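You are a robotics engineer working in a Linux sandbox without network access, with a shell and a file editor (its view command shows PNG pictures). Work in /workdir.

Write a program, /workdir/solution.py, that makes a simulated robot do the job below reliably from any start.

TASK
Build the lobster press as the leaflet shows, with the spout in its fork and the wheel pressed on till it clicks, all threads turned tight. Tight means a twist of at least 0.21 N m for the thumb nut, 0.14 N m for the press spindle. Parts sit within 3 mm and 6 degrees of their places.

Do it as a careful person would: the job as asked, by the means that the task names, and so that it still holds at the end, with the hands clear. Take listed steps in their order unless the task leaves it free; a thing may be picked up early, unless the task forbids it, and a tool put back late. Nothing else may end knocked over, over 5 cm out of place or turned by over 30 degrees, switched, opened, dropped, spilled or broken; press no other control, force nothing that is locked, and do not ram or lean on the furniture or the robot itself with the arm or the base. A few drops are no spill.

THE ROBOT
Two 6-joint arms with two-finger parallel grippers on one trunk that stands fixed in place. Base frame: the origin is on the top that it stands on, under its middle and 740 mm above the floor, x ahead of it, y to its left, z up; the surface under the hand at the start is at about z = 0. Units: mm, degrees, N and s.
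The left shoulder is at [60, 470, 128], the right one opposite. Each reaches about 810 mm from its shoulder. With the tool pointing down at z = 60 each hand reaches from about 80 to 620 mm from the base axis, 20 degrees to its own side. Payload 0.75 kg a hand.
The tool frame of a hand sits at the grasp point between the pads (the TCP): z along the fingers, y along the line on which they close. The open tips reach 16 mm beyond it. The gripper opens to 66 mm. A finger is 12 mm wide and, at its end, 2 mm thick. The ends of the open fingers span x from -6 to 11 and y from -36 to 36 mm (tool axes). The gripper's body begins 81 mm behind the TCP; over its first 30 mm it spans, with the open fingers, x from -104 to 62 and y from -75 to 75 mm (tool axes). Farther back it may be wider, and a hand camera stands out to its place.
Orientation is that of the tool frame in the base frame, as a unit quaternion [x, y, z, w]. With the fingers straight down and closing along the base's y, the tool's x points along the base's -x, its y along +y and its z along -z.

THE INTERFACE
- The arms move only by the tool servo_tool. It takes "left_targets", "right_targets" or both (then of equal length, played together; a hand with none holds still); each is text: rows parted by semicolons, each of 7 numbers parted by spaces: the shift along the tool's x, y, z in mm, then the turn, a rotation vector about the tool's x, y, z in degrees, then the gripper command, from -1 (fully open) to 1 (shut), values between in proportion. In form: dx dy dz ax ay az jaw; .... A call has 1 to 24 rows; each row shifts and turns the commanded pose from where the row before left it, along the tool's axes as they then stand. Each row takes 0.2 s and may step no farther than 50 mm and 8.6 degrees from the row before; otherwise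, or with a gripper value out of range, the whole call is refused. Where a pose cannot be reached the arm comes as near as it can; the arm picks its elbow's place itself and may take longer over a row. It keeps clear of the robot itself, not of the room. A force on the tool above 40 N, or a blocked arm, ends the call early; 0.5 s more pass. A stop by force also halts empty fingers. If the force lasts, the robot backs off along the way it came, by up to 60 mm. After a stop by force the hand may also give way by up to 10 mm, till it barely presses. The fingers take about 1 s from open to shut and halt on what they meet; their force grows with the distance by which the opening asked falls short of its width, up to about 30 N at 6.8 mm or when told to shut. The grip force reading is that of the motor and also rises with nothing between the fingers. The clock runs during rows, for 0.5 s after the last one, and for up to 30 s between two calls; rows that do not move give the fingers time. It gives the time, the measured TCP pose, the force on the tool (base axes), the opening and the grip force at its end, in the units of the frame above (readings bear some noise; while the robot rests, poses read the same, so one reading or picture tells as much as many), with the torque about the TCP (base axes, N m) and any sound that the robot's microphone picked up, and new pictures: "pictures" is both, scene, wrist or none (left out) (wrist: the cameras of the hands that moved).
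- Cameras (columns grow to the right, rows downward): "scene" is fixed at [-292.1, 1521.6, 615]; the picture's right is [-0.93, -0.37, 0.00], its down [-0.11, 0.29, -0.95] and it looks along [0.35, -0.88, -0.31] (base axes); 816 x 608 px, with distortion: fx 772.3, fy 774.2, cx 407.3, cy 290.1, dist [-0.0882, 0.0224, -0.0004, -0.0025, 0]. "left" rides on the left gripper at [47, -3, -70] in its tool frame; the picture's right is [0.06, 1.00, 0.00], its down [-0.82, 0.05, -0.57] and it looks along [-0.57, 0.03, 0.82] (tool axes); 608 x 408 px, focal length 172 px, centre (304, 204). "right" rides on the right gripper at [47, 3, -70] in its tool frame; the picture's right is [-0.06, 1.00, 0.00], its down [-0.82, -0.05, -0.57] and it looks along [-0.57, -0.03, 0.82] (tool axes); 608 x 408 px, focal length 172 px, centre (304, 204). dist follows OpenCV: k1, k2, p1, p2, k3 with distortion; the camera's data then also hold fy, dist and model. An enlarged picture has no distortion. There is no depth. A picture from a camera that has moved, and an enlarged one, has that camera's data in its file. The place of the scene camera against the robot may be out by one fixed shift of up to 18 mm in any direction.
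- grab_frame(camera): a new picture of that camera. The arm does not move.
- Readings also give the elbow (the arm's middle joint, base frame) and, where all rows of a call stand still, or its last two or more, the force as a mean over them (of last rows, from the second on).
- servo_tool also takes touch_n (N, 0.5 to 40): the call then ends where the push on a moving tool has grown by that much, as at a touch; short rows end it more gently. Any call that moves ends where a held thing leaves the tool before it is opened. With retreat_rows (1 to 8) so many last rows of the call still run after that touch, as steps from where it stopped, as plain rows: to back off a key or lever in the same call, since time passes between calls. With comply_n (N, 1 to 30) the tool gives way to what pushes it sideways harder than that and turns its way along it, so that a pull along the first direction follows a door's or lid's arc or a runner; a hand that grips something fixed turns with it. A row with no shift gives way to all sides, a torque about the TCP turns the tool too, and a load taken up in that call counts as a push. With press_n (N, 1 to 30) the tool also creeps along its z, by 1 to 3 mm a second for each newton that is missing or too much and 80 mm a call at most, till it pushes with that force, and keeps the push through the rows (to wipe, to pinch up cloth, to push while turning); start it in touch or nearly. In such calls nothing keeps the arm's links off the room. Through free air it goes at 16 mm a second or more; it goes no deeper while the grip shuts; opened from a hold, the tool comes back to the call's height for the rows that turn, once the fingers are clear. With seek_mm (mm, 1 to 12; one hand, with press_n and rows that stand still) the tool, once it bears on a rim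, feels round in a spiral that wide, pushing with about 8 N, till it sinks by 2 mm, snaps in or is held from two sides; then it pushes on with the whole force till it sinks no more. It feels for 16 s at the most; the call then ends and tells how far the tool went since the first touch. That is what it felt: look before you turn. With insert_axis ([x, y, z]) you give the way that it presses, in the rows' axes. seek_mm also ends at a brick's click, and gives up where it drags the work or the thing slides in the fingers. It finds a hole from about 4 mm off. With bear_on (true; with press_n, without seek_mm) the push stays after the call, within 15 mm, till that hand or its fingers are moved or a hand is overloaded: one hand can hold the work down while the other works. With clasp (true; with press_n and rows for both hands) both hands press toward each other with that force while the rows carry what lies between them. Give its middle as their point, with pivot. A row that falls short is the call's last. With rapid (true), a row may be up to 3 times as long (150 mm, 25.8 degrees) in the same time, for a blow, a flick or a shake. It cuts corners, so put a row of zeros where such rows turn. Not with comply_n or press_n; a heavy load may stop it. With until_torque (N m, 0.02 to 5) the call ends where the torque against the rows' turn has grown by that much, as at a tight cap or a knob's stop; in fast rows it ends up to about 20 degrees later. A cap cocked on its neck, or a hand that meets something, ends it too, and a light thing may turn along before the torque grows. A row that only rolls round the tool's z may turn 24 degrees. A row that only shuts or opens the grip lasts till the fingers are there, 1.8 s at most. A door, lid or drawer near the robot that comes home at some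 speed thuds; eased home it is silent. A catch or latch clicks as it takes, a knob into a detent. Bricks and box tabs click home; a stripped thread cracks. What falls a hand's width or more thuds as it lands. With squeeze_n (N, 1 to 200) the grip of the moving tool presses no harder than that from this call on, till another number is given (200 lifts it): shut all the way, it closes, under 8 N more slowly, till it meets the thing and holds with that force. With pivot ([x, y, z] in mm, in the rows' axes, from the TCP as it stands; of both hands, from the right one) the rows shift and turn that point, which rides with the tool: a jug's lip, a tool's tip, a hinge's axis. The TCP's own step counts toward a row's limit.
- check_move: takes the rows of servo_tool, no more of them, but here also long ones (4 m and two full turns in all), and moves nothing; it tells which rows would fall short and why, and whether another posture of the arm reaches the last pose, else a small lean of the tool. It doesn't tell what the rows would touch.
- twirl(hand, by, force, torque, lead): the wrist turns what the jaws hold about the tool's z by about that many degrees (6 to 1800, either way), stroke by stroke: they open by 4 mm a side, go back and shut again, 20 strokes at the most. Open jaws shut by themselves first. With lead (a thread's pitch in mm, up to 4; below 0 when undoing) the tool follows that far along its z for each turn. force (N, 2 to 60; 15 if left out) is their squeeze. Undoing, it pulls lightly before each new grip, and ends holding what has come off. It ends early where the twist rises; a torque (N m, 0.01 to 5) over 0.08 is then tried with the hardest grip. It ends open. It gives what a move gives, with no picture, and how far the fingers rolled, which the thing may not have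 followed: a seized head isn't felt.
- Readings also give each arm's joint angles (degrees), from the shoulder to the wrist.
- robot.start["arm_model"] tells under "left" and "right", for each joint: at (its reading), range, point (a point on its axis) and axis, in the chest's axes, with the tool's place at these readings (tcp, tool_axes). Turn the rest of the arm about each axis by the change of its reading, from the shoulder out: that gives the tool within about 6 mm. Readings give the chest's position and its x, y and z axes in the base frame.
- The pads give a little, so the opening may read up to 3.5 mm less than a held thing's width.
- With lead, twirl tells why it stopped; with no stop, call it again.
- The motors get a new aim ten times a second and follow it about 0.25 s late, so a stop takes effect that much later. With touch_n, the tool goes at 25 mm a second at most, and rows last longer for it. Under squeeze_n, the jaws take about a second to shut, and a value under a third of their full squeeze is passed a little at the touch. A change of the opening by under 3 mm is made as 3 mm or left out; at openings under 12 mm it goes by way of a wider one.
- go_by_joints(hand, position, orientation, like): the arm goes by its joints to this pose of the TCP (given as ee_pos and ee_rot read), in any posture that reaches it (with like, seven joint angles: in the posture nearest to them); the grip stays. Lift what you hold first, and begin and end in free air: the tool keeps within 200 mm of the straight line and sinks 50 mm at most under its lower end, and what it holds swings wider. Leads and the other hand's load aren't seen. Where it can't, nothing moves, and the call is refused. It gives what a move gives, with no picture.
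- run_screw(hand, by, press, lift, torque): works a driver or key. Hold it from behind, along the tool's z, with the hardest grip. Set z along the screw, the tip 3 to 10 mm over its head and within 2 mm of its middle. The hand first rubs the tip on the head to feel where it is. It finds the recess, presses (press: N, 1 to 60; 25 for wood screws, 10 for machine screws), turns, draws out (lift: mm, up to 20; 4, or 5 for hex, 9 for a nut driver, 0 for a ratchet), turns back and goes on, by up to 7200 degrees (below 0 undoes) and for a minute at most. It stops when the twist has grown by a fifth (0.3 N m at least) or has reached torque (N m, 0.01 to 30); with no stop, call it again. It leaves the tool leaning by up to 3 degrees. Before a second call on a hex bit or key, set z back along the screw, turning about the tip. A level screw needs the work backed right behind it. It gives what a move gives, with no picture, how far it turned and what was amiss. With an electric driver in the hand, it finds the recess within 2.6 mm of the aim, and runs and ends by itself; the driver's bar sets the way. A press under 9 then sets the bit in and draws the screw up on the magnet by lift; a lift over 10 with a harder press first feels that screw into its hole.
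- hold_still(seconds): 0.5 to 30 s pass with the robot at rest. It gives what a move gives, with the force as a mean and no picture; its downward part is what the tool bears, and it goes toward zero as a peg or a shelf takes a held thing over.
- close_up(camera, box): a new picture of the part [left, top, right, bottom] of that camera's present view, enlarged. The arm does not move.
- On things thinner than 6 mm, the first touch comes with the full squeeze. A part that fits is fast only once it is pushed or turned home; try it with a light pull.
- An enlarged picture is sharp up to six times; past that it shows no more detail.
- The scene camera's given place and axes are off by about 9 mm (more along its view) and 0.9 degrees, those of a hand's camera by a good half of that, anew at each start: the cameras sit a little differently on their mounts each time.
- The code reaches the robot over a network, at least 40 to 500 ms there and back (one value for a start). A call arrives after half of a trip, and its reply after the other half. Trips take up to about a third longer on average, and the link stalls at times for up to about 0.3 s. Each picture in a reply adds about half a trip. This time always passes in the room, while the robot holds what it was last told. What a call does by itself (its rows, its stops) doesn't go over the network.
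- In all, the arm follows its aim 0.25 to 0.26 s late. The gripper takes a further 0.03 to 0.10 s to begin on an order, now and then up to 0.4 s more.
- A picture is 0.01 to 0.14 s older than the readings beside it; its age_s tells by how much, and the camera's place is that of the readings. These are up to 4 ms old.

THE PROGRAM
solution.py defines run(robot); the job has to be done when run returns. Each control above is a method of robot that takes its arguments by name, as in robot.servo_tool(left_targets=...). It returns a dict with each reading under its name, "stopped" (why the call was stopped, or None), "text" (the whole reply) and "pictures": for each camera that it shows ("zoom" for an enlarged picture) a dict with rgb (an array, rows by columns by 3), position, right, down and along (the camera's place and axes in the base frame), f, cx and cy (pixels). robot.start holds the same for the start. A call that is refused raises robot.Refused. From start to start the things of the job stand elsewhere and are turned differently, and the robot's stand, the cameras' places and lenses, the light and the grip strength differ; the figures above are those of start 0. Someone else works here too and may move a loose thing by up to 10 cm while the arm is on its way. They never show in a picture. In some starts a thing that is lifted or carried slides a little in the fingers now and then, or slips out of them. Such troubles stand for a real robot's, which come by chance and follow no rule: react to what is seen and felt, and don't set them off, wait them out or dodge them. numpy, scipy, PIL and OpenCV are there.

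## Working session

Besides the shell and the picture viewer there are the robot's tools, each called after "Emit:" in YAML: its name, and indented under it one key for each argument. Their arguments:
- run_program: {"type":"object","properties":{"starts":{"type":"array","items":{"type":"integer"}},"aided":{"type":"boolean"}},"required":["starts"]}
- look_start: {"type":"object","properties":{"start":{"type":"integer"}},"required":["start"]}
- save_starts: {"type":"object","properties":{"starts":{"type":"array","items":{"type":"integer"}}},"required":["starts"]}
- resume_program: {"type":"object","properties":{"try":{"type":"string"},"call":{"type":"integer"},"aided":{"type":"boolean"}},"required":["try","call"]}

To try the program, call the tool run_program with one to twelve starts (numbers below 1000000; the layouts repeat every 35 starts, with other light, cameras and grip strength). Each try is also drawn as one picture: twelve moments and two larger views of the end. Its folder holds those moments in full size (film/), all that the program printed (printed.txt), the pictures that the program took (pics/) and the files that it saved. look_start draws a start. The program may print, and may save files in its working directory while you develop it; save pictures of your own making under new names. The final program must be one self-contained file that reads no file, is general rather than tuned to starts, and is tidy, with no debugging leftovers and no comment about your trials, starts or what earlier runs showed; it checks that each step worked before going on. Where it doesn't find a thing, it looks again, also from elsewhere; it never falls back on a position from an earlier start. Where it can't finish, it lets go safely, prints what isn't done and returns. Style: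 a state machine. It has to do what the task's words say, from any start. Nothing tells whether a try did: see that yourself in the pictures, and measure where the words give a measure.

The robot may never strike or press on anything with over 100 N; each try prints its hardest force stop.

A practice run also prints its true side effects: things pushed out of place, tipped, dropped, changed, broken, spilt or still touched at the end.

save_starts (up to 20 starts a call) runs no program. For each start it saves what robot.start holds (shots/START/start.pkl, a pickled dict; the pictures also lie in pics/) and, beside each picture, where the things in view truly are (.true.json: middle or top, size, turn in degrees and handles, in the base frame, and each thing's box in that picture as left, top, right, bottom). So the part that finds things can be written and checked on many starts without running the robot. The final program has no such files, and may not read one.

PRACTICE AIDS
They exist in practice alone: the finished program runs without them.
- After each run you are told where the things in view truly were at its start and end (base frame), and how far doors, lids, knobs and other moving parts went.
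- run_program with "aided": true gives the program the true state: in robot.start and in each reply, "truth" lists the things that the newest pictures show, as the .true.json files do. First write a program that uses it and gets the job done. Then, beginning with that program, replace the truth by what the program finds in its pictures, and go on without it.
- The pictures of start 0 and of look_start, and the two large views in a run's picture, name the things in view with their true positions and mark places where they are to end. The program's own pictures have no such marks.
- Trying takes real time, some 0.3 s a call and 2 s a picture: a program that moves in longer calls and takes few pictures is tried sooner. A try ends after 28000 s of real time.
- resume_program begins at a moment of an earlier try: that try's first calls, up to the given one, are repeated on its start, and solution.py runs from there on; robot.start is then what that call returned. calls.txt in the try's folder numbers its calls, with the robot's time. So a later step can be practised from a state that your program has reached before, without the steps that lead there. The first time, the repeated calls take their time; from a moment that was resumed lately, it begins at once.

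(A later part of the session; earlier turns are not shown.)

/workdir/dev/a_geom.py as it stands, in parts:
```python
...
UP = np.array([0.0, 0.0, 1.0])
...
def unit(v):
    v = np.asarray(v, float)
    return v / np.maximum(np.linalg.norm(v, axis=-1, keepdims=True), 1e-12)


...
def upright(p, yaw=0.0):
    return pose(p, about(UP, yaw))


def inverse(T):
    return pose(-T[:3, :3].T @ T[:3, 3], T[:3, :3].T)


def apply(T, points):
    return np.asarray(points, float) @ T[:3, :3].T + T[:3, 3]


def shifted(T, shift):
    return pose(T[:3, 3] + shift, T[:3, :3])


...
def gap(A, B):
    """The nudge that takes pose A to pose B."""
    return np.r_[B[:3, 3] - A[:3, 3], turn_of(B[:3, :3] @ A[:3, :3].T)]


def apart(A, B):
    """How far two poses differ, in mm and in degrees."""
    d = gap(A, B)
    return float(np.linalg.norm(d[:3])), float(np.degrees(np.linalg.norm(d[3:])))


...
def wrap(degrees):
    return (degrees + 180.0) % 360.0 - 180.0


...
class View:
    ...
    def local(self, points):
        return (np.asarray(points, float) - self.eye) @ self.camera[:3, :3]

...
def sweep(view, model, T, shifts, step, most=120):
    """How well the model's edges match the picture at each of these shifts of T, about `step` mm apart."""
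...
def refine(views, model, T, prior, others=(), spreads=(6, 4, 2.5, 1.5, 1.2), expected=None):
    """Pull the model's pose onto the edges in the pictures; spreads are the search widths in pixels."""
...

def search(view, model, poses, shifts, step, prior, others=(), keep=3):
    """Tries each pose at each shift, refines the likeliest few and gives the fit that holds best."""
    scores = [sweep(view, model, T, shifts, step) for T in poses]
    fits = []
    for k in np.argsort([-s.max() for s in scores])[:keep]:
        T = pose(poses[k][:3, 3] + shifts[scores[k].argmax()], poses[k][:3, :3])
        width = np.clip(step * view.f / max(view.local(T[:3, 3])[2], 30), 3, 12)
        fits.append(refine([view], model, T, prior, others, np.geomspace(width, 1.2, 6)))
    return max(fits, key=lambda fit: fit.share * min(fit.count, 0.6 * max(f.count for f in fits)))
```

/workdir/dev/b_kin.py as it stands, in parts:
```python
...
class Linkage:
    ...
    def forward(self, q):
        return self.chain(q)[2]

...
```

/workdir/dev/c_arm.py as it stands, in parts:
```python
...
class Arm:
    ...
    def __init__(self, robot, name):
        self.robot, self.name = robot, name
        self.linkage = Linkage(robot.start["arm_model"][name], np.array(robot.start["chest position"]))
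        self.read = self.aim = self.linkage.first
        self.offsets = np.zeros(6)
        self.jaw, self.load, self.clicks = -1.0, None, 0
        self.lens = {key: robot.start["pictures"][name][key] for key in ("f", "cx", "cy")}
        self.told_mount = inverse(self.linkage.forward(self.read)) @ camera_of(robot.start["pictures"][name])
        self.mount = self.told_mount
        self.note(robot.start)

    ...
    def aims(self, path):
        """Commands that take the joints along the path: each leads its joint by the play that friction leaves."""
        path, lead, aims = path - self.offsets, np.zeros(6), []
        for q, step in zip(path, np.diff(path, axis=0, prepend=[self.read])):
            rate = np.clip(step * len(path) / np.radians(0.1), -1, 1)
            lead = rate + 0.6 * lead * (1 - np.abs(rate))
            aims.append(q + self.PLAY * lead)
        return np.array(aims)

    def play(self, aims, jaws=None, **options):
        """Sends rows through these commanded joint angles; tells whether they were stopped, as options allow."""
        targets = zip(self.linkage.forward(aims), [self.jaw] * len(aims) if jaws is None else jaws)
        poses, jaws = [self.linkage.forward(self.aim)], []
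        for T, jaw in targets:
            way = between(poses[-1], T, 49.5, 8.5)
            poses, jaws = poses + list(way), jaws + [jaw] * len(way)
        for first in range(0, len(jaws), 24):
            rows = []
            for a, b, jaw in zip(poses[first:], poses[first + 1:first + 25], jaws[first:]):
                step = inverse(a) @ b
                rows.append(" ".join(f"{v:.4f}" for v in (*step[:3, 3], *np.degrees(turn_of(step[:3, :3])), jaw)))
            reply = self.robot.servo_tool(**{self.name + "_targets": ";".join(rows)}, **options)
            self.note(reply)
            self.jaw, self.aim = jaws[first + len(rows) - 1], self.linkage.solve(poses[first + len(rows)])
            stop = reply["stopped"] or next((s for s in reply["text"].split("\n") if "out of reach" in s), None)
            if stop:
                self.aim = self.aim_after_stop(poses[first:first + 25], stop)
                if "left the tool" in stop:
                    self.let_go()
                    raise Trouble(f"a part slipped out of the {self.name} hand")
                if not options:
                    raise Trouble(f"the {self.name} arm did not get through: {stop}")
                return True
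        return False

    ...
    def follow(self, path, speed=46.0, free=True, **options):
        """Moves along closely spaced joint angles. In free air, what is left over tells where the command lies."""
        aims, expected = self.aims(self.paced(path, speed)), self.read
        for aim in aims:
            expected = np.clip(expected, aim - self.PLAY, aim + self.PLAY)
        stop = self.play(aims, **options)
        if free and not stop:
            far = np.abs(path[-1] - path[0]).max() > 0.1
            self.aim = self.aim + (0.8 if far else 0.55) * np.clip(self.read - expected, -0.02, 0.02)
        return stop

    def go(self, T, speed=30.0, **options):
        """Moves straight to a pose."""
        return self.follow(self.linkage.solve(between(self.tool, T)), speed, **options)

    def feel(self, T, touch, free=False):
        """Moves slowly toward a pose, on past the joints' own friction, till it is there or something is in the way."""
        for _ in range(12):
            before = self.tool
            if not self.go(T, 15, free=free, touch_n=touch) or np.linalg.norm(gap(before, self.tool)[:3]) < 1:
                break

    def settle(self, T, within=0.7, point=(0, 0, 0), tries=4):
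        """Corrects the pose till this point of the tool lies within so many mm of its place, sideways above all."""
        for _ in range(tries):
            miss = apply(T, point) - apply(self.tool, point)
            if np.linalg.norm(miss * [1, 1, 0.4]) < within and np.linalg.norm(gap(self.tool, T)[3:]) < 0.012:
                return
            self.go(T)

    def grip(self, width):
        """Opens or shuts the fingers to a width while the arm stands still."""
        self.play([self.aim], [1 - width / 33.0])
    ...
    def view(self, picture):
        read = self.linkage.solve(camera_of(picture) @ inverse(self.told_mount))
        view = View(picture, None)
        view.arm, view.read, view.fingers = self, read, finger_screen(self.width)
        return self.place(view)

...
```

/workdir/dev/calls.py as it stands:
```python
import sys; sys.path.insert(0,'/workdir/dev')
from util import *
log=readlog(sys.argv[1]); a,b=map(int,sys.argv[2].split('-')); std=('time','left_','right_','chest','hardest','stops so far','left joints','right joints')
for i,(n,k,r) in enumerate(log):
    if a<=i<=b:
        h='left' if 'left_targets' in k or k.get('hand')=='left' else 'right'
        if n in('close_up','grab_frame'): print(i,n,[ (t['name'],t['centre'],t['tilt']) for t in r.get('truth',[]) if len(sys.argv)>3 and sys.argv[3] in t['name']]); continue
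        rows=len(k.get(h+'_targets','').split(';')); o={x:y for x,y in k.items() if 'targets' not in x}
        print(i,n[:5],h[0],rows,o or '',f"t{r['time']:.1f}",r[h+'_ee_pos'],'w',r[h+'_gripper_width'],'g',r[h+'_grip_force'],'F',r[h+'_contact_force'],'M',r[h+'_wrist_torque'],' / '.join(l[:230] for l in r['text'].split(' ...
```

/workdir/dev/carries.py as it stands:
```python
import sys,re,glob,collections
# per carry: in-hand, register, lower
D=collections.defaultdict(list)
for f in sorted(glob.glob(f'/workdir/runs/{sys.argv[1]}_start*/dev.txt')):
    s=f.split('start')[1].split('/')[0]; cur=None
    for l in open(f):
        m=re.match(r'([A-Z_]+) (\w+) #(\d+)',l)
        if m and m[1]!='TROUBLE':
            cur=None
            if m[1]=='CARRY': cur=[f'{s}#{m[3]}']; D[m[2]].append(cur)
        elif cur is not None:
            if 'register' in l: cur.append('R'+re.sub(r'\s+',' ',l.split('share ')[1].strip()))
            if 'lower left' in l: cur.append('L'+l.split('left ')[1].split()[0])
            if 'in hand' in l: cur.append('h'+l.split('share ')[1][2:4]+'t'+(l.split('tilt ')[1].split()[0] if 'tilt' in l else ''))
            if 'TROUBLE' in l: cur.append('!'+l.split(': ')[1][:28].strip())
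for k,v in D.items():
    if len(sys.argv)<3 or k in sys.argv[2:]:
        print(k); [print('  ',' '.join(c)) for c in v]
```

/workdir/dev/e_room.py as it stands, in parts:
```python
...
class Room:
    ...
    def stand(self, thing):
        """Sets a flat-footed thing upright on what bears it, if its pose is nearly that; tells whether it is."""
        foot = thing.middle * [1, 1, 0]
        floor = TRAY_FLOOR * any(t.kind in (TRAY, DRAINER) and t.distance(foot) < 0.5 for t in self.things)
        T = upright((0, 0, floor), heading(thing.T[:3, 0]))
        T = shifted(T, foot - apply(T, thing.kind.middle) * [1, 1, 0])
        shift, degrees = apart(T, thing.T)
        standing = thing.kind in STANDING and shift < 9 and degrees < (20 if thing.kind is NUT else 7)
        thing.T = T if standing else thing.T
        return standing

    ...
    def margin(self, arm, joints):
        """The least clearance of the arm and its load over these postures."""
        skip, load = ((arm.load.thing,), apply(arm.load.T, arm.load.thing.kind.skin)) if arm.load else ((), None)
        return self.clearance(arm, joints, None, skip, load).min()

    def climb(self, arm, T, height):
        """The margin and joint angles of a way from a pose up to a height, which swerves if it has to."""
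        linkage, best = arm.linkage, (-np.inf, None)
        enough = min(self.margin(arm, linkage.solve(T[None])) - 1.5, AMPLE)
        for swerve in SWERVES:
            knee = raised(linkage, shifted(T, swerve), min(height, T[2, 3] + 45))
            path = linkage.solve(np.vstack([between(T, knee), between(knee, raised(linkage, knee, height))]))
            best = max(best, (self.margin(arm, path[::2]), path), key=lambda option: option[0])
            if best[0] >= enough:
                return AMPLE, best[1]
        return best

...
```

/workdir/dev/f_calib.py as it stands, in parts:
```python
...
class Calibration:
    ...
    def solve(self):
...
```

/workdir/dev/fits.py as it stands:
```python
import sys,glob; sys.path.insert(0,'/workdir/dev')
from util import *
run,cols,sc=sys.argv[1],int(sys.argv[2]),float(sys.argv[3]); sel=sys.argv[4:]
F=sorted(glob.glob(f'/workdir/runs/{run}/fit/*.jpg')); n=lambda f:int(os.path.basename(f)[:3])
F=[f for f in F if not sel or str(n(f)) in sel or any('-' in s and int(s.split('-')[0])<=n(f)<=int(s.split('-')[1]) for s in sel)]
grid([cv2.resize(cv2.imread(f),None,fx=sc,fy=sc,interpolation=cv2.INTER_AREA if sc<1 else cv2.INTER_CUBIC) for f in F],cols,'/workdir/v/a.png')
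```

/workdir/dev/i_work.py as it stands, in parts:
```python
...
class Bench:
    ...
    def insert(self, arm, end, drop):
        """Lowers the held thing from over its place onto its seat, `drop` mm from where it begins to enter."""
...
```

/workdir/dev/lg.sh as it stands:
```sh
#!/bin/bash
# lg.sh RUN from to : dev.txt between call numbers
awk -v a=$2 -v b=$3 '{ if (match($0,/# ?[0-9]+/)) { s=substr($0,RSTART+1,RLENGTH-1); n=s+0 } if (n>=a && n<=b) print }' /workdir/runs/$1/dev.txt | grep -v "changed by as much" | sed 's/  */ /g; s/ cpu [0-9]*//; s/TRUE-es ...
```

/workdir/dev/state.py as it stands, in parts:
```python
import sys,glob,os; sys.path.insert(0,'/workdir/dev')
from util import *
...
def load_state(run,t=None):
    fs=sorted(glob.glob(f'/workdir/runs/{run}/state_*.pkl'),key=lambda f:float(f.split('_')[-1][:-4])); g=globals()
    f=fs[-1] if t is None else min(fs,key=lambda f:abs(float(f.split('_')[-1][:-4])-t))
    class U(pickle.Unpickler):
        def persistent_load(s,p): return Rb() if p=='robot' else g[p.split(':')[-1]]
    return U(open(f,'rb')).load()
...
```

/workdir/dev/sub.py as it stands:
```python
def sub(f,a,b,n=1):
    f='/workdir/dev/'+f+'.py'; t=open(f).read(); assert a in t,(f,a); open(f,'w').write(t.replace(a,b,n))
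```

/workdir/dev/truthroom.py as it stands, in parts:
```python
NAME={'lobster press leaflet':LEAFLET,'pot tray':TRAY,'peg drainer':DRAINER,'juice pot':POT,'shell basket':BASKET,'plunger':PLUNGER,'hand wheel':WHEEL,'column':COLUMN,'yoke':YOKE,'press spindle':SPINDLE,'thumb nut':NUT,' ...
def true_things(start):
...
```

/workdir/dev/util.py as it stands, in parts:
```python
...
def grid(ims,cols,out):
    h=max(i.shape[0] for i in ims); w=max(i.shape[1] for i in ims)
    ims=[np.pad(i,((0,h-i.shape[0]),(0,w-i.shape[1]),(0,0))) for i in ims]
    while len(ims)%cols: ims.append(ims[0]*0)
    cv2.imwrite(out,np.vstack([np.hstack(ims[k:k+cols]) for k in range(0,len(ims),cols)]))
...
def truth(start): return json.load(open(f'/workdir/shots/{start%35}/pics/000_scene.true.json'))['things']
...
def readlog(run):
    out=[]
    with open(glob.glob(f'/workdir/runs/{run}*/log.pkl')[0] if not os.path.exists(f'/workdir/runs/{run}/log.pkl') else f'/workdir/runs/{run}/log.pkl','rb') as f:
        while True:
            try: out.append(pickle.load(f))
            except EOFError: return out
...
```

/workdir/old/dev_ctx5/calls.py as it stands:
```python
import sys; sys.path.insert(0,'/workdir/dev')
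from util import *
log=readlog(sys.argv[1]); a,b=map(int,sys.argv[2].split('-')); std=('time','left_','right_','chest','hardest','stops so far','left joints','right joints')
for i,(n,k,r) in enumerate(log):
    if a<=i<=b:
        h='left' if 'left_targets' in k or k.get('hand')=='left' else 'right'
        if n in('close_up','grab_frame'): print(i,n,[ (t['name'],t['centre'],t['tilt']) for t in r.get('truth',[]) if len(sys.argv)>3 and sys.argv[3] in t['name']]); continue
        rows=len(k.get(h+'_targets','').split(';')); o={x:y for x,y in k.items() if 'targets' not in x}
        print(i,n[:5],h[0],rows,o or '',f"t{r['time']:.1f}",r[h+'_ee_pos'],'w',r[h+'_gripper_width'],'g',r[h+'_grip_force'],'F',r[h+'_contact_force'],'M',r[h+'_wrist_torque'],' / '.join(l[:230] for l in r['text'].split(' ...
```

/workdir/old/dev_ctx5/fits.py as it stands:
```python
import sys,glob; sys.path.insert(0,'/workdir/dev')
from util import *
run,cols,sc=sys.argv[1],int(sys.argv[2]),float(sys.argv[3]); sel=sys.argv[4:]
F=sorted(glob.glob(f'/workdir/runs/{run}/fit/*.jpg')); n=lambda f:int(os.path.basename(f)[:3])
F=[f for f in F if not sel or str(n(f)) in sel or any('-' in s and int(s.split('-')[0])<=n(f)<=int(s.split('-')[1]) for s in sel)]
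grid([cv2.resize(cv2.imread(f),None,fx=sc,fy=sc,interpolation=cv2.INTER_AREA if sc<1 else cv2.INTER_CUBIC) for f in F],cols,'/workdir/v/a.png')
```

```bash
cd /workdir; cat dev/t_plan.py | cut -c1-220; python3 - <<'E'
import sys; sys.path.insert(0,'/workdir/dev')
from state import *
for s in range(35):
    T=truth(s); d=[t for t in T if t['name']=='peg drainer'][0]; D=inverse(upright((*d['centre'][:2],0),d['yaw']))
    print(s,' '.join(f"{t['name'][-3:]}{apply(D,t['centre']).round().astype(int).tolist()}"+(f"y{wrap(t['yaw']-d['yaw']):.0f}t{t['tilt']}" if 'spin' in t['name'] else '') for t in T if t['name'] in('thumb nut','press spindle')).replace(', ',','))
E
```

```text
import sys,time; sys.path.insert(0,'/workdir/dev')
from util import *
from k_job import *
exec(open('/workdir/dev/truthroom.py').read())
class Rb: pass
def setup(s,upto):
    rb=Rb(); rb.start=pickle.load(open(f'/workdir/shots/{s}/start.pkl','rb')); arms=[Arm(rb,n) for n in('left','right')]; room=Room(arms)
    for a,g in zip(arms,(1,-1)): a.read=a.linkage.solve(pose((330,g*450,280),facing(0)))
    th=true_things(s); room.things=room.but(UNSEEN)+th; B=[t for t in th if t.kind is BASE][0]; done=[]
    for st in STEPS[:upto]:
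        t=[t for t in th if t.kind is st.kind and t not in done][0]; t.T=B.T@st.seats[sum(d.kind is st.kind for d in done)]; done.append(t)
    return room,B,th,done
def run(s,first=0,last=10):
    room,B,th,done=setup(s,first); out=[]; t0=time.time()
    for st in STEPS[first:last]:
        k=st.kind; seats=[B.T@x for x in st.seats if all(apart(B.T@x,d.T)[0]>9 or d.kind is not k for d in done)]; txt=''
        for leg in range(4):
            (c,pl),t=min([(route(room,t,st.lift,seats,st.drop,2.5+5*leg),t) for t in th if t.kind is k and t not in done],key=lambda o:o[0][0])
            if pl is None: txt+=' NONE'; break
            txt+=f" {pl.arm.name[0]}{pl.cost:.1f}/{angle((t.T@pl.grip)[:3,2],-UP):.0f}>{angle((pl.end@pl.grip)[:3,2],-UP):.0f}"+('' if pl.direct else f'@{pl.end[0,3]:.0f},{pl.end[1,3]:.0f}'); t.T=pl.end
            if pl.direct: break
        out.append(k.name[:3]+txt); t.T=min(seats,key=lambda x:apart(x,t.T)[0]); done.append(t)
    print(s,f'{time.time()-t0:.0f}s',' |'.join(out),flush=True)
if __name__=='__main__':
    a,b=map(int,sys.argv[1].split('-'))
    for s in map(int,sys.argv[2:]): run(s,a,b)
0 nut[105,-70,18] nut[-3,-86,18] dle[118,55,19]y-10t90
1 nut[-8,-59,18] nut[-90,-51,18] dle[146,-68,17]y3t94
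2 nut[-72,-26,18] nut[105,-117,18] dle[75,90,44]y0t0
3 nut[-66,-119,18] nut[89,-51,18] dle[-95,-67,19]y74t90
4 nut[-32,186,14] nut[31,-116,18] dle[-94,-45,19]y2t90
5 nut[-9,-154,14] nut[82,-76,18] dle[50,122,19]y26t90
6 nut[-12,-77,18] nut[84,-32,18] dle[132,116,17]y-28t95
7 nut[-42,-55,18] nut[-33,-117,18] dle[102,-82,19]y107t90
8 nut[-145,41,14] nut[-49,-92,18] dle[132,-31,17]y32t95
9 nut[-20,-114,18] nut[-1,-63,18] dle[65,106,19]y-85t90
10 nut[-99,-45,18] nut[84,-52,18] dle[49,282,15]y90t90
11 nut[-72,-48,18] nut[81,-62,18] dle[48,98,19]y-97t90
12 nut[-102,-62,18] nut[90,-108,18] dle[-137,129,15]y64t90
13 nut[82,-74,18] nut[13,-149,14] dle[-84,-56,19]y53t90
14 nut[-75,-118,18] nut[3,-99,18] dle[141,138,15]y47t90
15 nut[0,-104,18] nut[-100,-35,18] dle[-59,-83,19]y145t90
16 nut[-18,-101,18] nut[93,-74,18] dle[39,-111,19]y6t90
17 nut[0,-59,18] nut[65,-113,18] dle[-72,-64,19]y-9t90
18 nut[-107,-60,18] nut[95,-62,18] dle[147,104,15]y-19t90
19 nut[-10,-81,18] nut[139,-64,14] dle[-135,33,17]y164t95
20 nut[-90,-70,18] nut[59,115,18] dle[-81,-102,19]y136t90
21 nut[99,-68,18] nut[-7,-93,18] dle[-95,-56,19]y70t90
22 nut[-23,-58,18] nut[64,-64,18] dle[86,118,19]y-126t90
23 nut[-141,67,14] nut[140,124,14] dle[94,-76,19]y126t90
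24 nut[109,-71,18] nut[-9,-49,18] dle[-135,93,17]y171t95
25 nut[-66,-47,18] nut[94,-88,18] dle[105,142,17]y125t95
26 nut[-107,-13,18] nut[102,-113,18] dle[-30,-159,16]y-93t94
27 nut[-33,-117,18] nut[71,-92,18] dle[-101,-69,19]y-73t90
28 nut[-55,-107,18] nut[33,-56,18] dle[183,41,15]y-168t90
29 nut[108,104,18] nut[30,-66,18] dle[46,75,19]y105t90
30 nut[-95,-89,18] nut[-166,-10,14] dle[104,125,19]y85t90
31 nut[-34,-115,18] nut[46,-114,18] dle[138,19,16]y20t93
32 nut[-102,-59,18] nut[-10,-80,18] dle[96,115,19]y174t90
33 nut[-79,-84,18] nut[98,59,18] dle[119,165,15]y87t90
34 nut[-73,-117,18] nut[81,-85,18] dle[114,141,17]y51t95
```

```bash
cd /workdir; for s in 0 5 12 13 14 17 22 26; do echo "== $s"; grep -h "TROUBLE\|CRASH" runs/036_start$s/dev.txt | sed 's/!! TROUBLE //; s/the left arm did not get through/L/; s/the right arm did not get through/R/' | cut -c1-150 | awk '{k=$0; sub(/^#[0-9]+ /,"",k); if (k!=p) print; p=k}'; done; grep -h "can't take" runs/036_start14/dev.txt | cut -c1-400
```

```text
== 0
#115 check: the basket does not show on its seat
#129 take: a part slipped out of the left hand
#180 carry: a part slipped out of the left hand
#278 take: R: right hand out of reach, approached as far as the arm can: row 12 (row 12: joint 5 at its end (1 is at the shoulder); short by 23.0 mm a
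#311 carry: the yoke does not go down onto its seat
== 5
#196 check: the press does not show where it stood
== 12
#365 take: the fingers missed the nut
#400 take: the fingers met something on their way to the nut
#546 choose: neither hand can get at the spindle
== 13
#85 carry: the pot does not go down onto its seat
#114 carry: R: right hand out of reach, approached as far as the arm can: row 10 (row 10: joint 5 at its end (1 is at the shoulder); short by 13.0 mm 
#171 check: the basket does not show on its seat
#217 carry: a part slipped out of the left hand
#508 take: a part slipped out of the right hand
#526 set_down: a part slipped out of the right hand
#543 take: the fingers missed the nut
#549 find: R: right hand out of reach, approached as far as the arm can: row 3 (row 3: joint 5 at its end (1 is at the shoulder); short by 14.0 mm and
#552 find: R: right hand out of reach, approached as far as the arm can: row 3 (row 3: joint 5 at its end (1 is at the shoulder); short by 8.0 mm and 
#555 find: R: right hand out of reach, approached as far as the arm can: row 3 (row 3: joint 5 at its end (1 is at the shoulder); short by 16.0 mm and
== 14
#378 carry: L: stopped in row 4 (left hand): the force on the tool passed its limit at 40 N (the readings are from after the stop); the commanded pose
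#399 take: the fingers met something on their way to the nut
#422 take: the nut is stuck
#514 take: the fingers met something on their way to the spindle
#620 fasten: L: left hand out of reach, approached as far as the arm can: row 1 (row 1: the arm can't take that pose from this posture; short by 0.0 m
== 17
#156 check: the plunger does not show on its seat
#308 take: the fingers missed the nut
#439 take: the fingers met something on their way to the nut
#577 carry: R: right hand out of reach, approached as far as the arm can: row 7 (row 7: joint 5 at its end (1 is at the shoulder); short by 4.0 mm and
#578 carry: R: right hand out of reach, approached as far as the arm can: row 1 (row 1: joint 5 at its end (1 is at the shoulder); short by 17.0 mm an
#579 carry: R: right hand out of reach, approached as far as the arm can: row 1 (row 1: joint 5 at its end (1 is at the shoulder); short by 13.0 mm an
== 22
#254 choose: neither hand can get at the nut
== 26
#141 check: the plunger does not show on its seat
#381 choose: neither hand can get at the nut
!! TROUBLE #620 fasten: the left arm did not get through: left hand out of reach, approached as far as the arm can: row 1 (row 1: the arm can't take that pose from this posture; short by 0.0 mm and 3.0 degrees)
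```

```bash
cd /workdir; python3 dev/calls.py 036_start14 614-621 | cut -c1-420; dev/lg.sh 036_start14 606 640; python3 - <<'E'
import sys; sys.path.insert(0,'/workdir/dev')
from state import *
log=readlog('036_start14')
for i in (618,619,620): print(log[i][2]['left_joint angles'])
j=load_state('036_start14'); print(np.degrees(j.room.arms[0].linkage.limits).round(), [np.degrees(a.offsets).round(1) for a in j.room.arms])
E
```

```text
614 servo l 1  t1189.6 [286.2, 79.1, 259.4] w 23.0 g 32.9 F [-1.5, 3.7, -5.5] M [-0.08, -0.06, 0.05] 
615 servo l 2 {'touch_n': 9} t1191.0 [286.1, 79.7, 246.6] w 23.0 g 33.2 F [-1.9, 2.3, -4.9] M [-0.18, -0.08, 0.02] stopped in row 2 (left hand): the force on the tool changed by as much as was asked; the commanded pose now lies on the row's line, as far along as the tool got
616 servo l 1 {'touch_n': 9} t1192.2 [286.9, 78.1, 236.4] w 23.0 g 33.2 F [1.0, -0.9, -0.7] M [0.07, 0.03, -0.05] 
617 servo l 1 {'touch_n': 8} t1193.0 [287.0, 78.2, 234.1] w 23.0 g 32.5 F [2.5, -3.3, 5.8] M [0.04, 0.16, 0.01] 
618 servo l 8 {'press_n': 20} t1195.2 [286.7, 78.8, 233.6] w 23.0 g 32.7 F [1.4, -0.9, 18.0] M [0.18, 0.07, 0.02] 
619 servo l 8 {'press_n': 26} t1197.4 [286.8, 79.2, 232.5] w 23.0 g 33.2 F [-0.2, 1.1, 25.4] M [0.12, 0.07, -0.03] heard: snap
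620 servo l 1  t1199.2 [286.9, 79.4, 232.7] w 42.1 g 0.1 F [-0.6, 1.1, -0.8] M [-0.13, -0.04, 0.03] left hand out of reach, approached as far as the arm can: row 1 (row 1: the arm can't take that pose from this posture; short by 0.0 mm and 3.0 degrees)
621 servo l 5 {'touch_n': 20} t1201.9 [285.4, 82.0, 260.7] w 42.1 g 0.1 F [-3.0, 4.0, -3.0] M [-0.1, -0.15, 0.02] 
 #607 register share 0.78/558 [-0.1 -0.4 -0.7]
 #617 lower left -1.4 [0.7 -1.0 -1.4 0.3 0.3 -0.1] F [ 2.5 -3.3 5.8] w 23.0
FASTEN wheel #617 t 1193
 # 619 heard: snap
!! TROUBLE #620 fasten: the left arm did not get through: left hand out of reach, approached as far as the arm can: row 1 (row 1: the arm can't take t
RECOVER wheel #620 t 1199
 #624 follow_press share 0.71/778 T [-1.2 0.1 0. ] tilt 0/0
CHOOSE wheel #624 t 1209
FIND wheel #624 t 1209
 #628 hunt wheel 0.71 [289. 78. 211.] t0 | 0.71 [289. 78. 211.] t0 T [-1.2 0.2 2.4] tilt 0/0
CHECK wheel #628 t 1214
REVIEW #628 t 1214
 #630 follow_press share 0.70/792 T [-1.2 0.1 0. ] tilt 0/0
FINISH #630 t 1217
END #631 t 1220
[59.1, 16.9, 0.0, 66.3, 1.9, 93.9, -150.2]
[59.0, 16.1, 0.0, 67.7, 1.9, 92.4, -150.2]
[59.1, 16.1, 0.0, 67.7, 1.8, 92.5, -150.2]
[[ -77.   77.]
 [-104.   70.]
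 [   2.  178.]
 [-175.  175.]
 [-105.  126.]
 [-175.  175.]] [array([ 0.5,  0. , -0.1, -0.7,  0.1, -0.6]), array([ 0.4, -0. ,  0.1, -0.4, -1.3, -1.1])]
```

```bash
cd /workdir; python3 dev/carries.py 036 pot basket plunger yoke | cut -c1-170
```

```text
pot
   0#65 h80t3/3 R0.91/186 [-0.4 0.5 -0.2] L-2.4 h85t0/0
   12#66 h78t1/1 R0.81/185 [-0.9 -0.4 0.2] L-0.9 h82t0/0
   13#69 h70t1/0 R0.84/158 [-0.2 0.6 -0.3] L10.9 L3.2 !the pot does not go down ont
   13#90 h73t8/8
   13#113 !the right arm did not get th
   13#114 h70t12/2 R0.98/118 [0.4 1. 0.5] L-5.1 h69t10/3
   14#60 h84t2/1 R0.87/130 [-0.6 0. -0.4] L-2.3 h81t0/0
   17#67 h83t2/2 R0.82/117 [-0.8 0.3 0.2] L-2.3 h81t0/0
   22#58 h81t1/1 R0.86/191 [ 0.4 -0.8 -0.1] L-3.1 h78t0/1
   26#58 h82t1/1 R0.78/203 [ 0.1 -0. 0.4] L-2.6 h81t0/0
   5#61 h86t2/1 R0.93/161 [ 0.7 -0. -0.9] L-1.9 h84t1/0
basket
   0#95 h82t1/1 R0.80/358 [-0.6 0.6 -0. ] L8.4 L-2.2 h78t2/2
   0#147 h87t0/1 R0.74/356 [-0.5 0.3 0.1] L-1.4 h82t0/0
   12#99 h83t1/1 R0.86/287 [ 0.2 0.1 -0.1] L-0.9 h76t0/0
   13#145 h80t1/1 R0.81/249 [0.3 0.2 0.3] L8.1 L-1.4 h81t2/4
   13#185 h79t0/0 R0.75/288 [-0.3 0.5 0.4] L-1.6 h82t0/0
   14#86 h84t1/1 R0.69/329 [-0. -0.1 -0.5] L-0.9 h77t1/2
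   17#99 h82t9/3 R0.71/170 [-0.4 -0.2 0.3] L53.2 L-0.8 h86t2/1
   22#87 h80t1/0 R0.83/273 [-0.4 -0.6 0.1] L9.7 L-1.8 h76t0/0
   26#88 h77t1/1 R0.67/314 [-0.1 -0.2 0.2] L8.6 L-2.4 h71t0/2
   5#86 h82t1/1 R0.72/328 [-0.1 0.8 -0. ] L-2.3 h80t0/0
plunger
   0#179 !a part slipped out of the le
   0#197 h88t2/1 R0.73/202 [0. 0.4 0.1] L1.4 h78t0/1
   12#129 h78t2/2 R0.66/326 [ 0.2 -0.1 0.1] L1.3 h81t0/1
   13#216 !a part slipped out of the le
   13#234 !a part slipped out of the le
   13#253 h84t0/1 R0.74/386 [-0.5 0.1 -0. ] L1.9 h88t0/1
   14#116 h93t2/1 R0.75/193 [-0.4 -0.1 0.3] L1.0 h87t0/1
   17#133 h90t1/1 R0.66/225 [-0.3 -1.9 -0.2] L1.7 h93t0/1
   17#174 h89t1/0 R0.66/235 [-0.3 -1.8 -0.3] L2.1 h85t0/0
   22#117 h85t1/1 R0.62/337 [-0.1 1. 0.1] L1.4 h83t0/0
   26#119 h86t2/2 R0.73/264 [-0.2 0.5 -0.1] L8.2 L1.1 h93t0/1
   26#158 h82t2/2 R0.63/272 [-0.1 0.5 0.1] L1.6 h91t0/0
   5#113 h83t1/1 R0.76/287 [-0.5 -0.5 -0.1] L1.1 h87t0/0
yoke
   0#296 h90t6/6 R0.40/60 [-3.4 -4.7 -0. ] L29.9 L3.1 !the yoke does not go down on
   0#317 h84t1/2 R0.59/59 [-2.7 -3.2 0. ] L22.7 L0.3 h82t0/1
   12#232
   12#248 h82t2/1 R0.88/179 [-0.9 -0. -0. ] L-0.7 h82t0/0
   13#369 h84t1/1 R0.83/170 [ 0.8 -0.4 -0.1] L1.0 h79t1/1
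   14#218 h78t2/2 R0.76/45 [ 1.2 -2.7 0.2] L-0.6 h78t0/1
   17#282 h85t2/2 R0.79/128 [ 0.9 -1. 0. ] L22.4 L-3.7 h82t1/0
   22#233 h82t2/2 R0.88/184 [ 1.2 0.3 -0.5] L22.3 L0.1 h82t2/2
   26#247
   26#268 h80t0/1 R0.64/137 [ 0.2 -2.7 -0.1] L12.3 L1.4 h74t0/2
   5#234 h85t0/0 R0.84/128 [-0.4 0.4 0.2] L-0.4 h86t0/0
```

```bash
cd /workdir; dev/lg.sh 036_start13 50 72 130; ls runs/036_start13/fit | sed -n 1,8p | tr '\n' ' '; python3 dev/fits.py 036_start13 3 0.62 55-74; dev/lg.sh 036_start17 92 101 140
```

```text
 #50 hunt leaflet 0.72 [620. 82. 124.] t0 | 0.69 [619. 82. 124.] t0 T [-4.1 -1.9 9. ] tilt 0/0
 #50 hunt drainer 0.66 [ 365. -198. 17.] t0 | 0.50 [ 365. -198. 17.] t0 T [-2.5 -1.8 0.1] tilt 0/0
 #50 hunt tray 0.74 [358. 317. 7.] t0 | 0.74 [358. 317. 7.] t0 T [-1.8 -1.4 0.5] tilt 0/0
PICK_OUT pot #50 t 99
 #50 hunt column 0.75 [ 456. -123. 71.] t0 | 0.70 [ 455. -198. 71.] t0 T [-2.6 -2.1 1. ] tilt 0/0
 #50 hunt column 0.70 [ 455. -198. 71.] t0 | 0.04 [ 279. -253. 71.] t0 T [-2.2 -1.6 0.7] tilt 0/0 (old)
 #50 hunt yoke 0.68 [ 372. -284. 24.] t1 | 0.35 [ 374. -286. 19.] t9 T [-2.6 -1.2 0.2] tilt 1/1
 #50 hunt nut 0.64 [ 217. -211. 16.] t0 | 0.63 [ 292. -280. 17.] t0 T [-2.5 -2.1 -1.9] tilt 0/0
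 #50 hunt nut 0.63 [ 292. -280. 17.] t0 | 0.00 [ 380. -147. 18.] t0 T [-2.5 -1.7 0.7] tilt 0/0
 #50 hunt spindle 0.39 [ 288. -113. 43.] t4 | 0.25 [ 298. -132. 44.] t2 T [ 19.1 -3.2 -24. ] tilt 90/4
 #50 hunt spindle 0.44 [ 309. -114. 21.] t90 | 0.41 [282. -98. 21.] t91 T [-1.7 -1.5 -1.8] tilt 90/90
 #55 hunt spindle 0.22 [ 287. -107. 45.] t1 | 0.17 [ 346. -144. 41.] t3 T [ 20.4 -8.7 -25.6] tilt 90/1
 #55 hunt spindle 0.52 [ 309. -115. 19.] t90 | 0.35 [ 309. -116. 20.] t92 T [-2.4 -1.4 0.5] tilt 90/90
 #55 hunt pot 0.52 [312. 373. 31.] t3 | 0.18 [442. 241. 34.] t2 T [ 1. -6.3 3.9] tilt 0/3
 #55 hunt wheel 0.61 [433. 243. 16.] t0 | 0.60 [433. 242. 16.] t1 T [-2.6 -1.5 2.8] tilt 0/0
 #55 hunt plunger 0.64 [439. 387. 25.] t1 | 0.14 [306. 244. 25.] t0 T [-1.4 -1.6 -0.1] tilt 0/1
 #55 hunt basket 0.40 [295. 249. 43.] t1 | 0.17 [274. 376. 46.] t0 T [-1.9 -0.5 3.2] tilt 0/1
 #60 hunt basket 0.55 [295. 249. 43.] t0 | 0.22 [290. 231. 42.] t3 T [-2. -1.1 3. ] tilt 0/0
CHOOSE pot #60 t 149
 route 0.1 left direct lean 0->0
TAKE pot #60 t 149
 #62 recheck share 0.64/205 grade 0.45 T [ 0.5 -2. 1.9] tilt 0/0
 #69 in hand w 2.7 share 0.73/141 moved [0.4 -0.7 1.5 -0.1 -0.2 -0.3] T [-0.3 -2.5 2.5] tilt 0/0
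CARRY pot #69 t 164
 #71 in hand w 2.8 share 0.70/140 moved [-0.2 -1.0 0.6 0.8 -0.0 -0.9] T [-1.3 0.6 2.6] tilt 1/0
062r.jpg 069f.jpg 071f.jpg 073r.jpg 090f.jpg 093f.jpg 095f.jpg 104r.jpg  #92 recheck share 0.86/182 grade 0.59 T [-6.6 3. 2.1] tilt 0/0
 #99 in hand w 2.4 share 0.72/124 moved [-12.2 -9.2 3.4 6.4 -6.9 0.3] T [-1.9 10.4 4.6] tilt 0/9
CARRY basket #99 t 190
 #101 in hand w 2.4 share 0.82/125 moved [1.4 4.1 -4.2 -2.4 -0.7 -0.4] T [-11. -0.1 0.3] tilt 9/3
```

View /workdir/v/a.png

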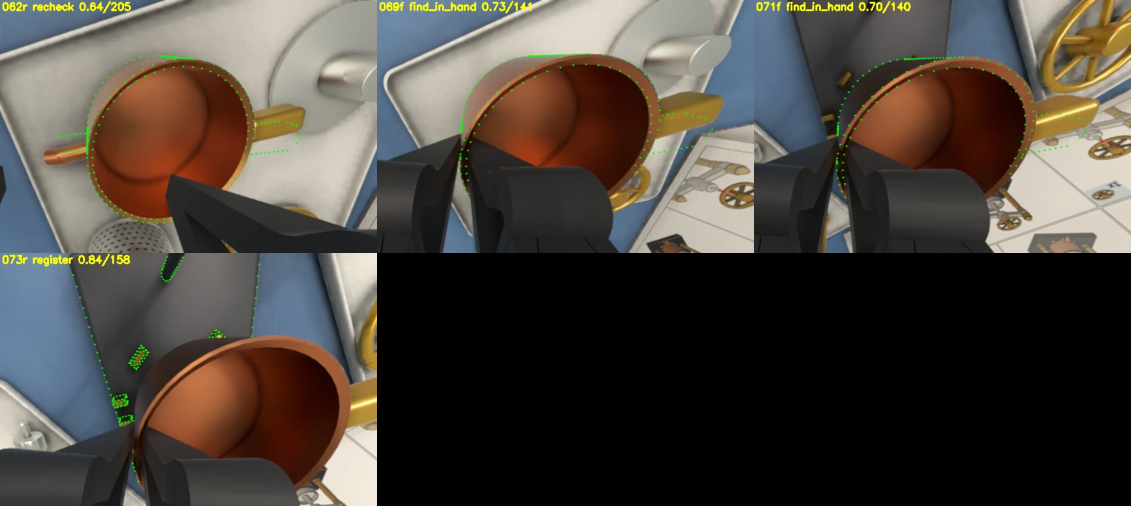

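```bash
cd /workdir; python3 - <<'E'
import sys,glob; sys.path.insert(0,'/workdir/dev')
from util import *
F=[glob.glob(f'/workdir/runs/036_start{s}/fit/{n:03d}*.jpg')[0] for s,n in ((17,99),(17,101),(13,113),(17,136),(17,156),(26,141),(0,298),(5,195),(5,196)) if glob.glob(f'/workdir/runs/036_start{s}/fit/{n:03d}*.jpg')]
print(F)
grid([cv2.resize(cv2.imread(f),None,fx=.6,fy=.6,interpolation=cv2.INTER_AREA) for f in F],3,'/workdir/v/a.png')
E
dev/lg.sh 036_start17 150 157 140; dev/lg.sh 036_start26 135 142 140; dev/lg.sh 036_start5 190 197 140; cat dev/util.py | grep "^def"
```

```text
['/workdir/runs/036_start17/fit/099f.jpg', '/workdir/runs/036_start17/fit/101f.jpg', '/workdir/runs/036_start13/fit/113f.jpg', '/workdir/runs/036_start17/fit/136f.jpg', '/workdir/runs/036_start17/fit/156s.jpg', '/workdir/runs/036_start26/fit/141r.jpg', '/workdir/runs/036_start0/fit/298f.jpg', '/workdir/runs/036_start5/fit/196r.jpg']
 #150 in hand w 21.0 share 0.93/68 moved [-0.5 -0.3 0.7 0.6 -0.9 0.0] T [-7.4 4.3 -1.2] tilt 0/1
FASTEN plunger #150 t 265
CHECK plunger #153 t 271
 #154 register share 0.86/105 [0.4 0.2 0.2]
 #154 seated False share 0.78/92 grade 0.62 [-0.2 -3.5 0.7 0.8 -0.2 0.0] T [-7.6 0.3 0. ] tilt 0/0
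 #156 register share 0.86/329 [ 0.2 -0.1 -0.4]
 #156 seated False share 0.75/81 grade 0.62 [0.4 -3.5 -0.2 0.7 -0.5 -0.1] T [-7.6 0.3 0. ] tilt 0/0
!! TROUBLE #156 check: the plunger does not show on its seat
RECOVER plunger #156 t 277
 #135 in hand w 21.1 share 0.93/68 moved [-0.6 0.4 0.2 -0.7 -0.8 -0.0] T [ 0.7 -2.5 -1.2] tilt 0/1
FASTEN plunger #135 t 245
CHECK plunger #138 t 249
 #139 register share 0.85/122 [-0.1 0.2 -0.1]
 #139 seated False share 0.92/95 grade 0.66 [-0.7 4.6 0.6 -0.7 0.0 0.0] T [0.4 2.3 0. ] tilt 0/0
 #141 register share 0.80/295 [ 0.1 0.1 -0. ]
 #141 seated False share 0.75/83 grade 0.66 [0.3 3.8 -0.0 -0.1 -0.1 0.1] T [0.4 2.3 0. ] tilt 0/0
!! TROUBLE #141 check: the plunger does not show on its seat
RECOVER plunger #141 t 255
 #191 lower left 1.2 [0.4 2.0 1.2 0.2 0.2 -0.4] F [0.1 1.4 1.7] w 19.9
 #192 in hand w 19.9 share 0.84/146 moved [1.9 -0.1 0.4 0.1 -0.3 -0.1] T [ 3.9 -1.8 1.6] tilt 0/0
FASTEN column #192 t 294
CHECK column #195 t 298
 ! register the press does not show where it stood
 ! shows_seated the press does not show where it stood
!! TROUBLE #196 check: the press does not show where it stood
RECOVER column #196 t 298
def load(run,n,kind='*'):
def draw(v,items,sc=1.0,img=None,col=(0,255,0),r=0.8):
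def grid(ims,cols,out):
def label(im,t): cv2.putText(im,str(t),(3,16),0,0.55,(0,255,255),2); return im
def truth(start): return json.load(open(f'/workdir/shots/{start%35}/pics/000_scene.true.json'))['things']
def mount(v,h,w=66.):
def runviews(run):
def locate(v,m,T,reach=40,prior=None,others=()):
def readlog(run):
def pics(log,tag=None):
def survey_views(run,tags=('survey','side','leaflet')):
def ortho(v,T,z,xr,yr,s=2):
def tpose(t):
```

View /workdir/v/a.png

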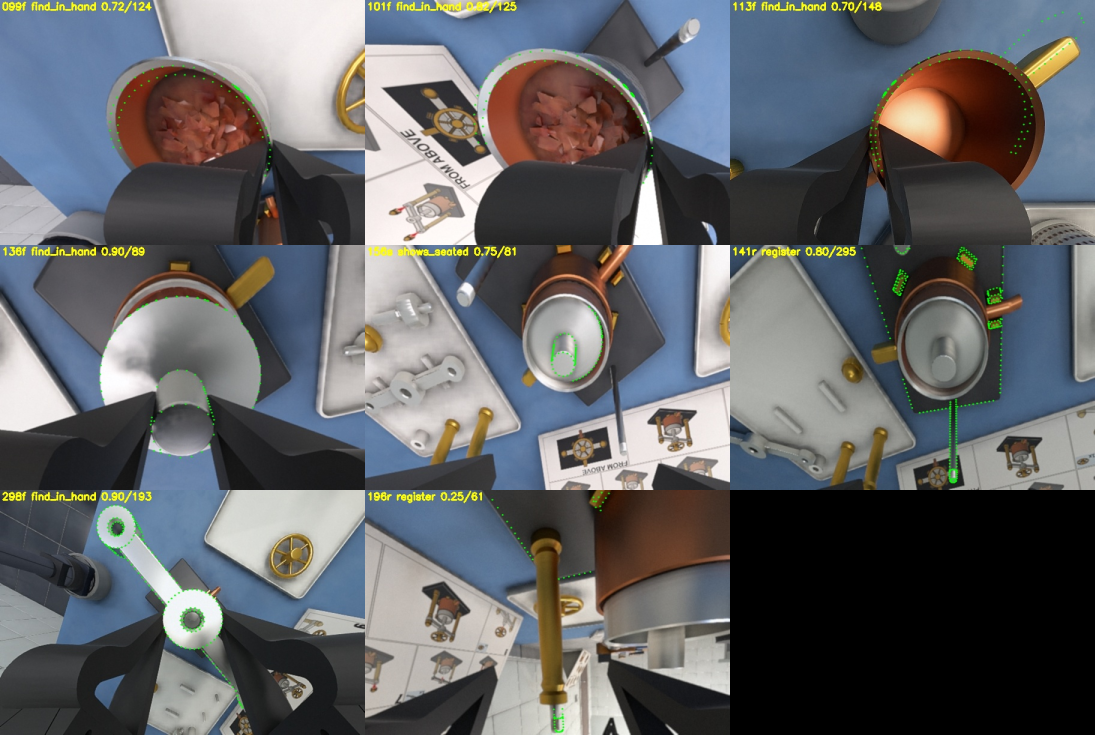

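```bash
cd /workdir; cp -r dev old/dev_ctx8; cat > /tmp/e1.py <<'E'
import sys; sys.path.insert(0,'/workdir/dev')
from sub import sub
import os; os.chdir('/workdir/dev')
# ---- search with an expected pose
s=open('a_geom.py').read(); i=s.index('def search(')
s=s[:i]+'''def search(view, model, poses, shifts, step, prior, others=(), keep=3, expected=None):
    """Tries each pose at each shift, refines the likeliest few and gives the fit that holds best.

    Where a pose is expected, a fit has to hold the better the farther it lies from there.
    """
    def toll(T, shift=0.0):
        if expected is None:
            return 0.0
        d = gap(expected, T)
        distance = np.hypot(np.linalg.norm(d[:3] + shift, axis=-1), np.degrees(np.linalg.norm(d[3:])))
        return np.minimum(0.016 * distance, 0.16)

    scores = np.array([sweep(view, model, T, shifts, step) for T in poses])
    starts = [(k, scores[k].argmax()) for k in np.argsort(-scores.max(1))[:keep]]
    starts.append(divmod((scores - [0.7 * toll(T, shifts) + 0 * scores[0] for T in poses]).argmax(), len(shifts)))
    fits = []
    for k, j in dict.fromkeys(starts):
        T = shifted(poses[k], shifts[j])
        width = np.clip(step * view.f / max(view.local(T[:3, 3])[2], 30), 3, 12)
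        fits.append(refine([view], model, T, prior, others, np.geomspace(width, 1.2, 6), poses[k]))
    plenty = 0.6 * max(fit.count for fit in fits) + 1
    return max(fits, key=lambda fit: fit.share * min(fit.count / plenty, 1) - toll(fit.T))
'''
s=s.replace('''        if expected is None:
            return 0.0
        d = gap(expected, T)
''','''        d = gap(T if expected is None else expected, T)
''').replace("return np.minimum(0.016 * distance, 0.16)","return np.minimum(0.016 * distance, 0.0 if expected is None else 0.16)").replace(" + 0 * scores[0]","")
open('a_geom.py','w').write(s)
# ---- arm
sub('c_arm.py','''        return np.array(aims)

    def play''','''        return np.clip(aims, *(self.linkage.limits + (0.01, -0.01)).T)

    def play''')
sub('c_arm.py','''                if not options:
                    raise''','''                shift, degrees = apart(self.linkage.forward(self.read), poses[-1])
                if not options and (reply["stopped"] or shift > 14 or degrees > 6):
                    raise''')
sub('c_arm.py','''        if free and not stop:
            far = np.abs(path[-1] - path[0]).max() > 0.1
            self.aim = self.aim + (0.8 if far else 0.55) * np.clip(self.read - expected, -0.02, 0.02)
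        return stop
''','''        far = np.abs(path[-1] - path[0]).max() > 0.1
        self.lag = (0.8 if far else 0.55) * np.clip(self.read - expected, -0.02, 0.02) * (not stop)
        self.aim = self.aim + free * self.lag
        return stop
''')
sub('c_arm.py','''        self.offsets = np.zeros(6)
        self.jaw''','''        self.offsets, self.lag = np.zeros(6), np.zeros(6)
        self.jaw''')
s=open('c_arm.py').read(); i=s.index('    def feel('); j=s.index('    def settle(')
s=s[:i]+'''    def feel(self, T, touch, free=False):
        """Moves slowly toward a pose, on past the joints' friction and lag; tells whether something is in the way."""
        way, lead, stalls = unit(gap(self.tool, T)[:3]), 0.0, 0
        for _ in range(14):
            before, aim = self.tool, shifted(T, lead * way)
            stopped = self.go(aim, 15, free=False, touch_n=touch * (1 + 0.3 * stalls))
            short, moved = gap(self.tool, T)[:3] @ way, gap(before, self.tool)[:3] @ way
            if short < 2:
                self.aim = self.aim + (self.lag if free else self.linkage.solve(T) - self.linkage.solve(aim))
                return False
            stalls = stalls + 1 if moved < 0.9 else 0
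            if stalls > 1:
                break
            lead += 0 if stopped else min(short, 5)
        return True

'''+s[j:]
open('c_arm.py','w').write(s)
# ---- room
sub('e_room.py','''t.distance(foot) < 0.5 for t in self.things)''','''t.distance(foot + 2 * UP) < 1 for t in self.things)''')
sub('e_room.py','''            best = max(best, (self.margin(arm, path[::2]), path), key''','''            path = np.clip(path, *(linkage.limits + (0.04, -0.04)).T)
            best = max(best, (self.margin(arm, path[::2]), path), key''')
E
python3 /tmp/e1.py; cat dev/sub.py; sed -n '/^def search/,$p' dev/a_geom.py | head -16
```

```text
def sub(f,a,b,n=1):
    f='/workdir/dev/'+f+'.py'; t=open(f).read(); assert a in t,(f,a); open(f,'w').write(t.replace(a,b,n))
def search(view, model, poses, shifts, step, prior, others=(), keep=3, expected=None):
    """Tries each pose at each shift, refines the likeliest few and gives the fit that holds best.

    Where a pose is expected, a fit has to hold the better the farther it lies from there.
    """
    def toll(T, shift=0.0):
        d = gap(T if expected is None else expected, T)
        distance = np.hypot(np.linalg.norm(d[:3] + shift, axis=-1), np.degrees(np.linalg.norm(d[3:])))
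        return np.minimum(0.016 * distance, 0.0 if expected is None else 0.16)

    scores = np.array([sweep(view, model, T, shifts, step) for T in poses])
    starts = [(k, scores[k].argmax()) for k in np.argsort(-scores.max(1))[:keep]]
    starts.append(divmod((scores - [0.7 * toll(T, shifts) for T in poses]).argmax(), len(shifts)))
    fits = []
    for k, j in dict.fromkeys(starts):
        T = shifted(poses[k], shifts[j])Traceback (most recent call last):
  File "/tmp/e1.py", line 36, in <module>
    sub('c_arm.py','''        return np.array(aims)
    ~~~^^^^^^^^^^^^^^^^^^^^^^^^^^^^^^^^^^^^^^^^^^^^
    
    
        def play''','''        return np.clip(aims, *(self.linkage.limits + (0.01, -0.01)).T)
        ^^^^^^^^^^^^^^^^^^^^^^^^^^^^^^^^^^^^^^^^^^^^^^^^^^^^^^^^^^^^^^^^^^^^^^^^^^^^^^^^^^^^^
    
    
        def play''')
        ^^^^^^^^^^^^
  File "/workdir/dev/sub.py", line 2, in sub
    f='/workdir/dev/'+f+'.py'; t=open(f).read(); assert a in t,(f,a); open(f,'w').write(t.replace(a,b,n))
                                 ~~~~^^^
FileNotFoundError: [Errno 2] No such file or directory: '/workdir/dev/c_arm.py.py'
```

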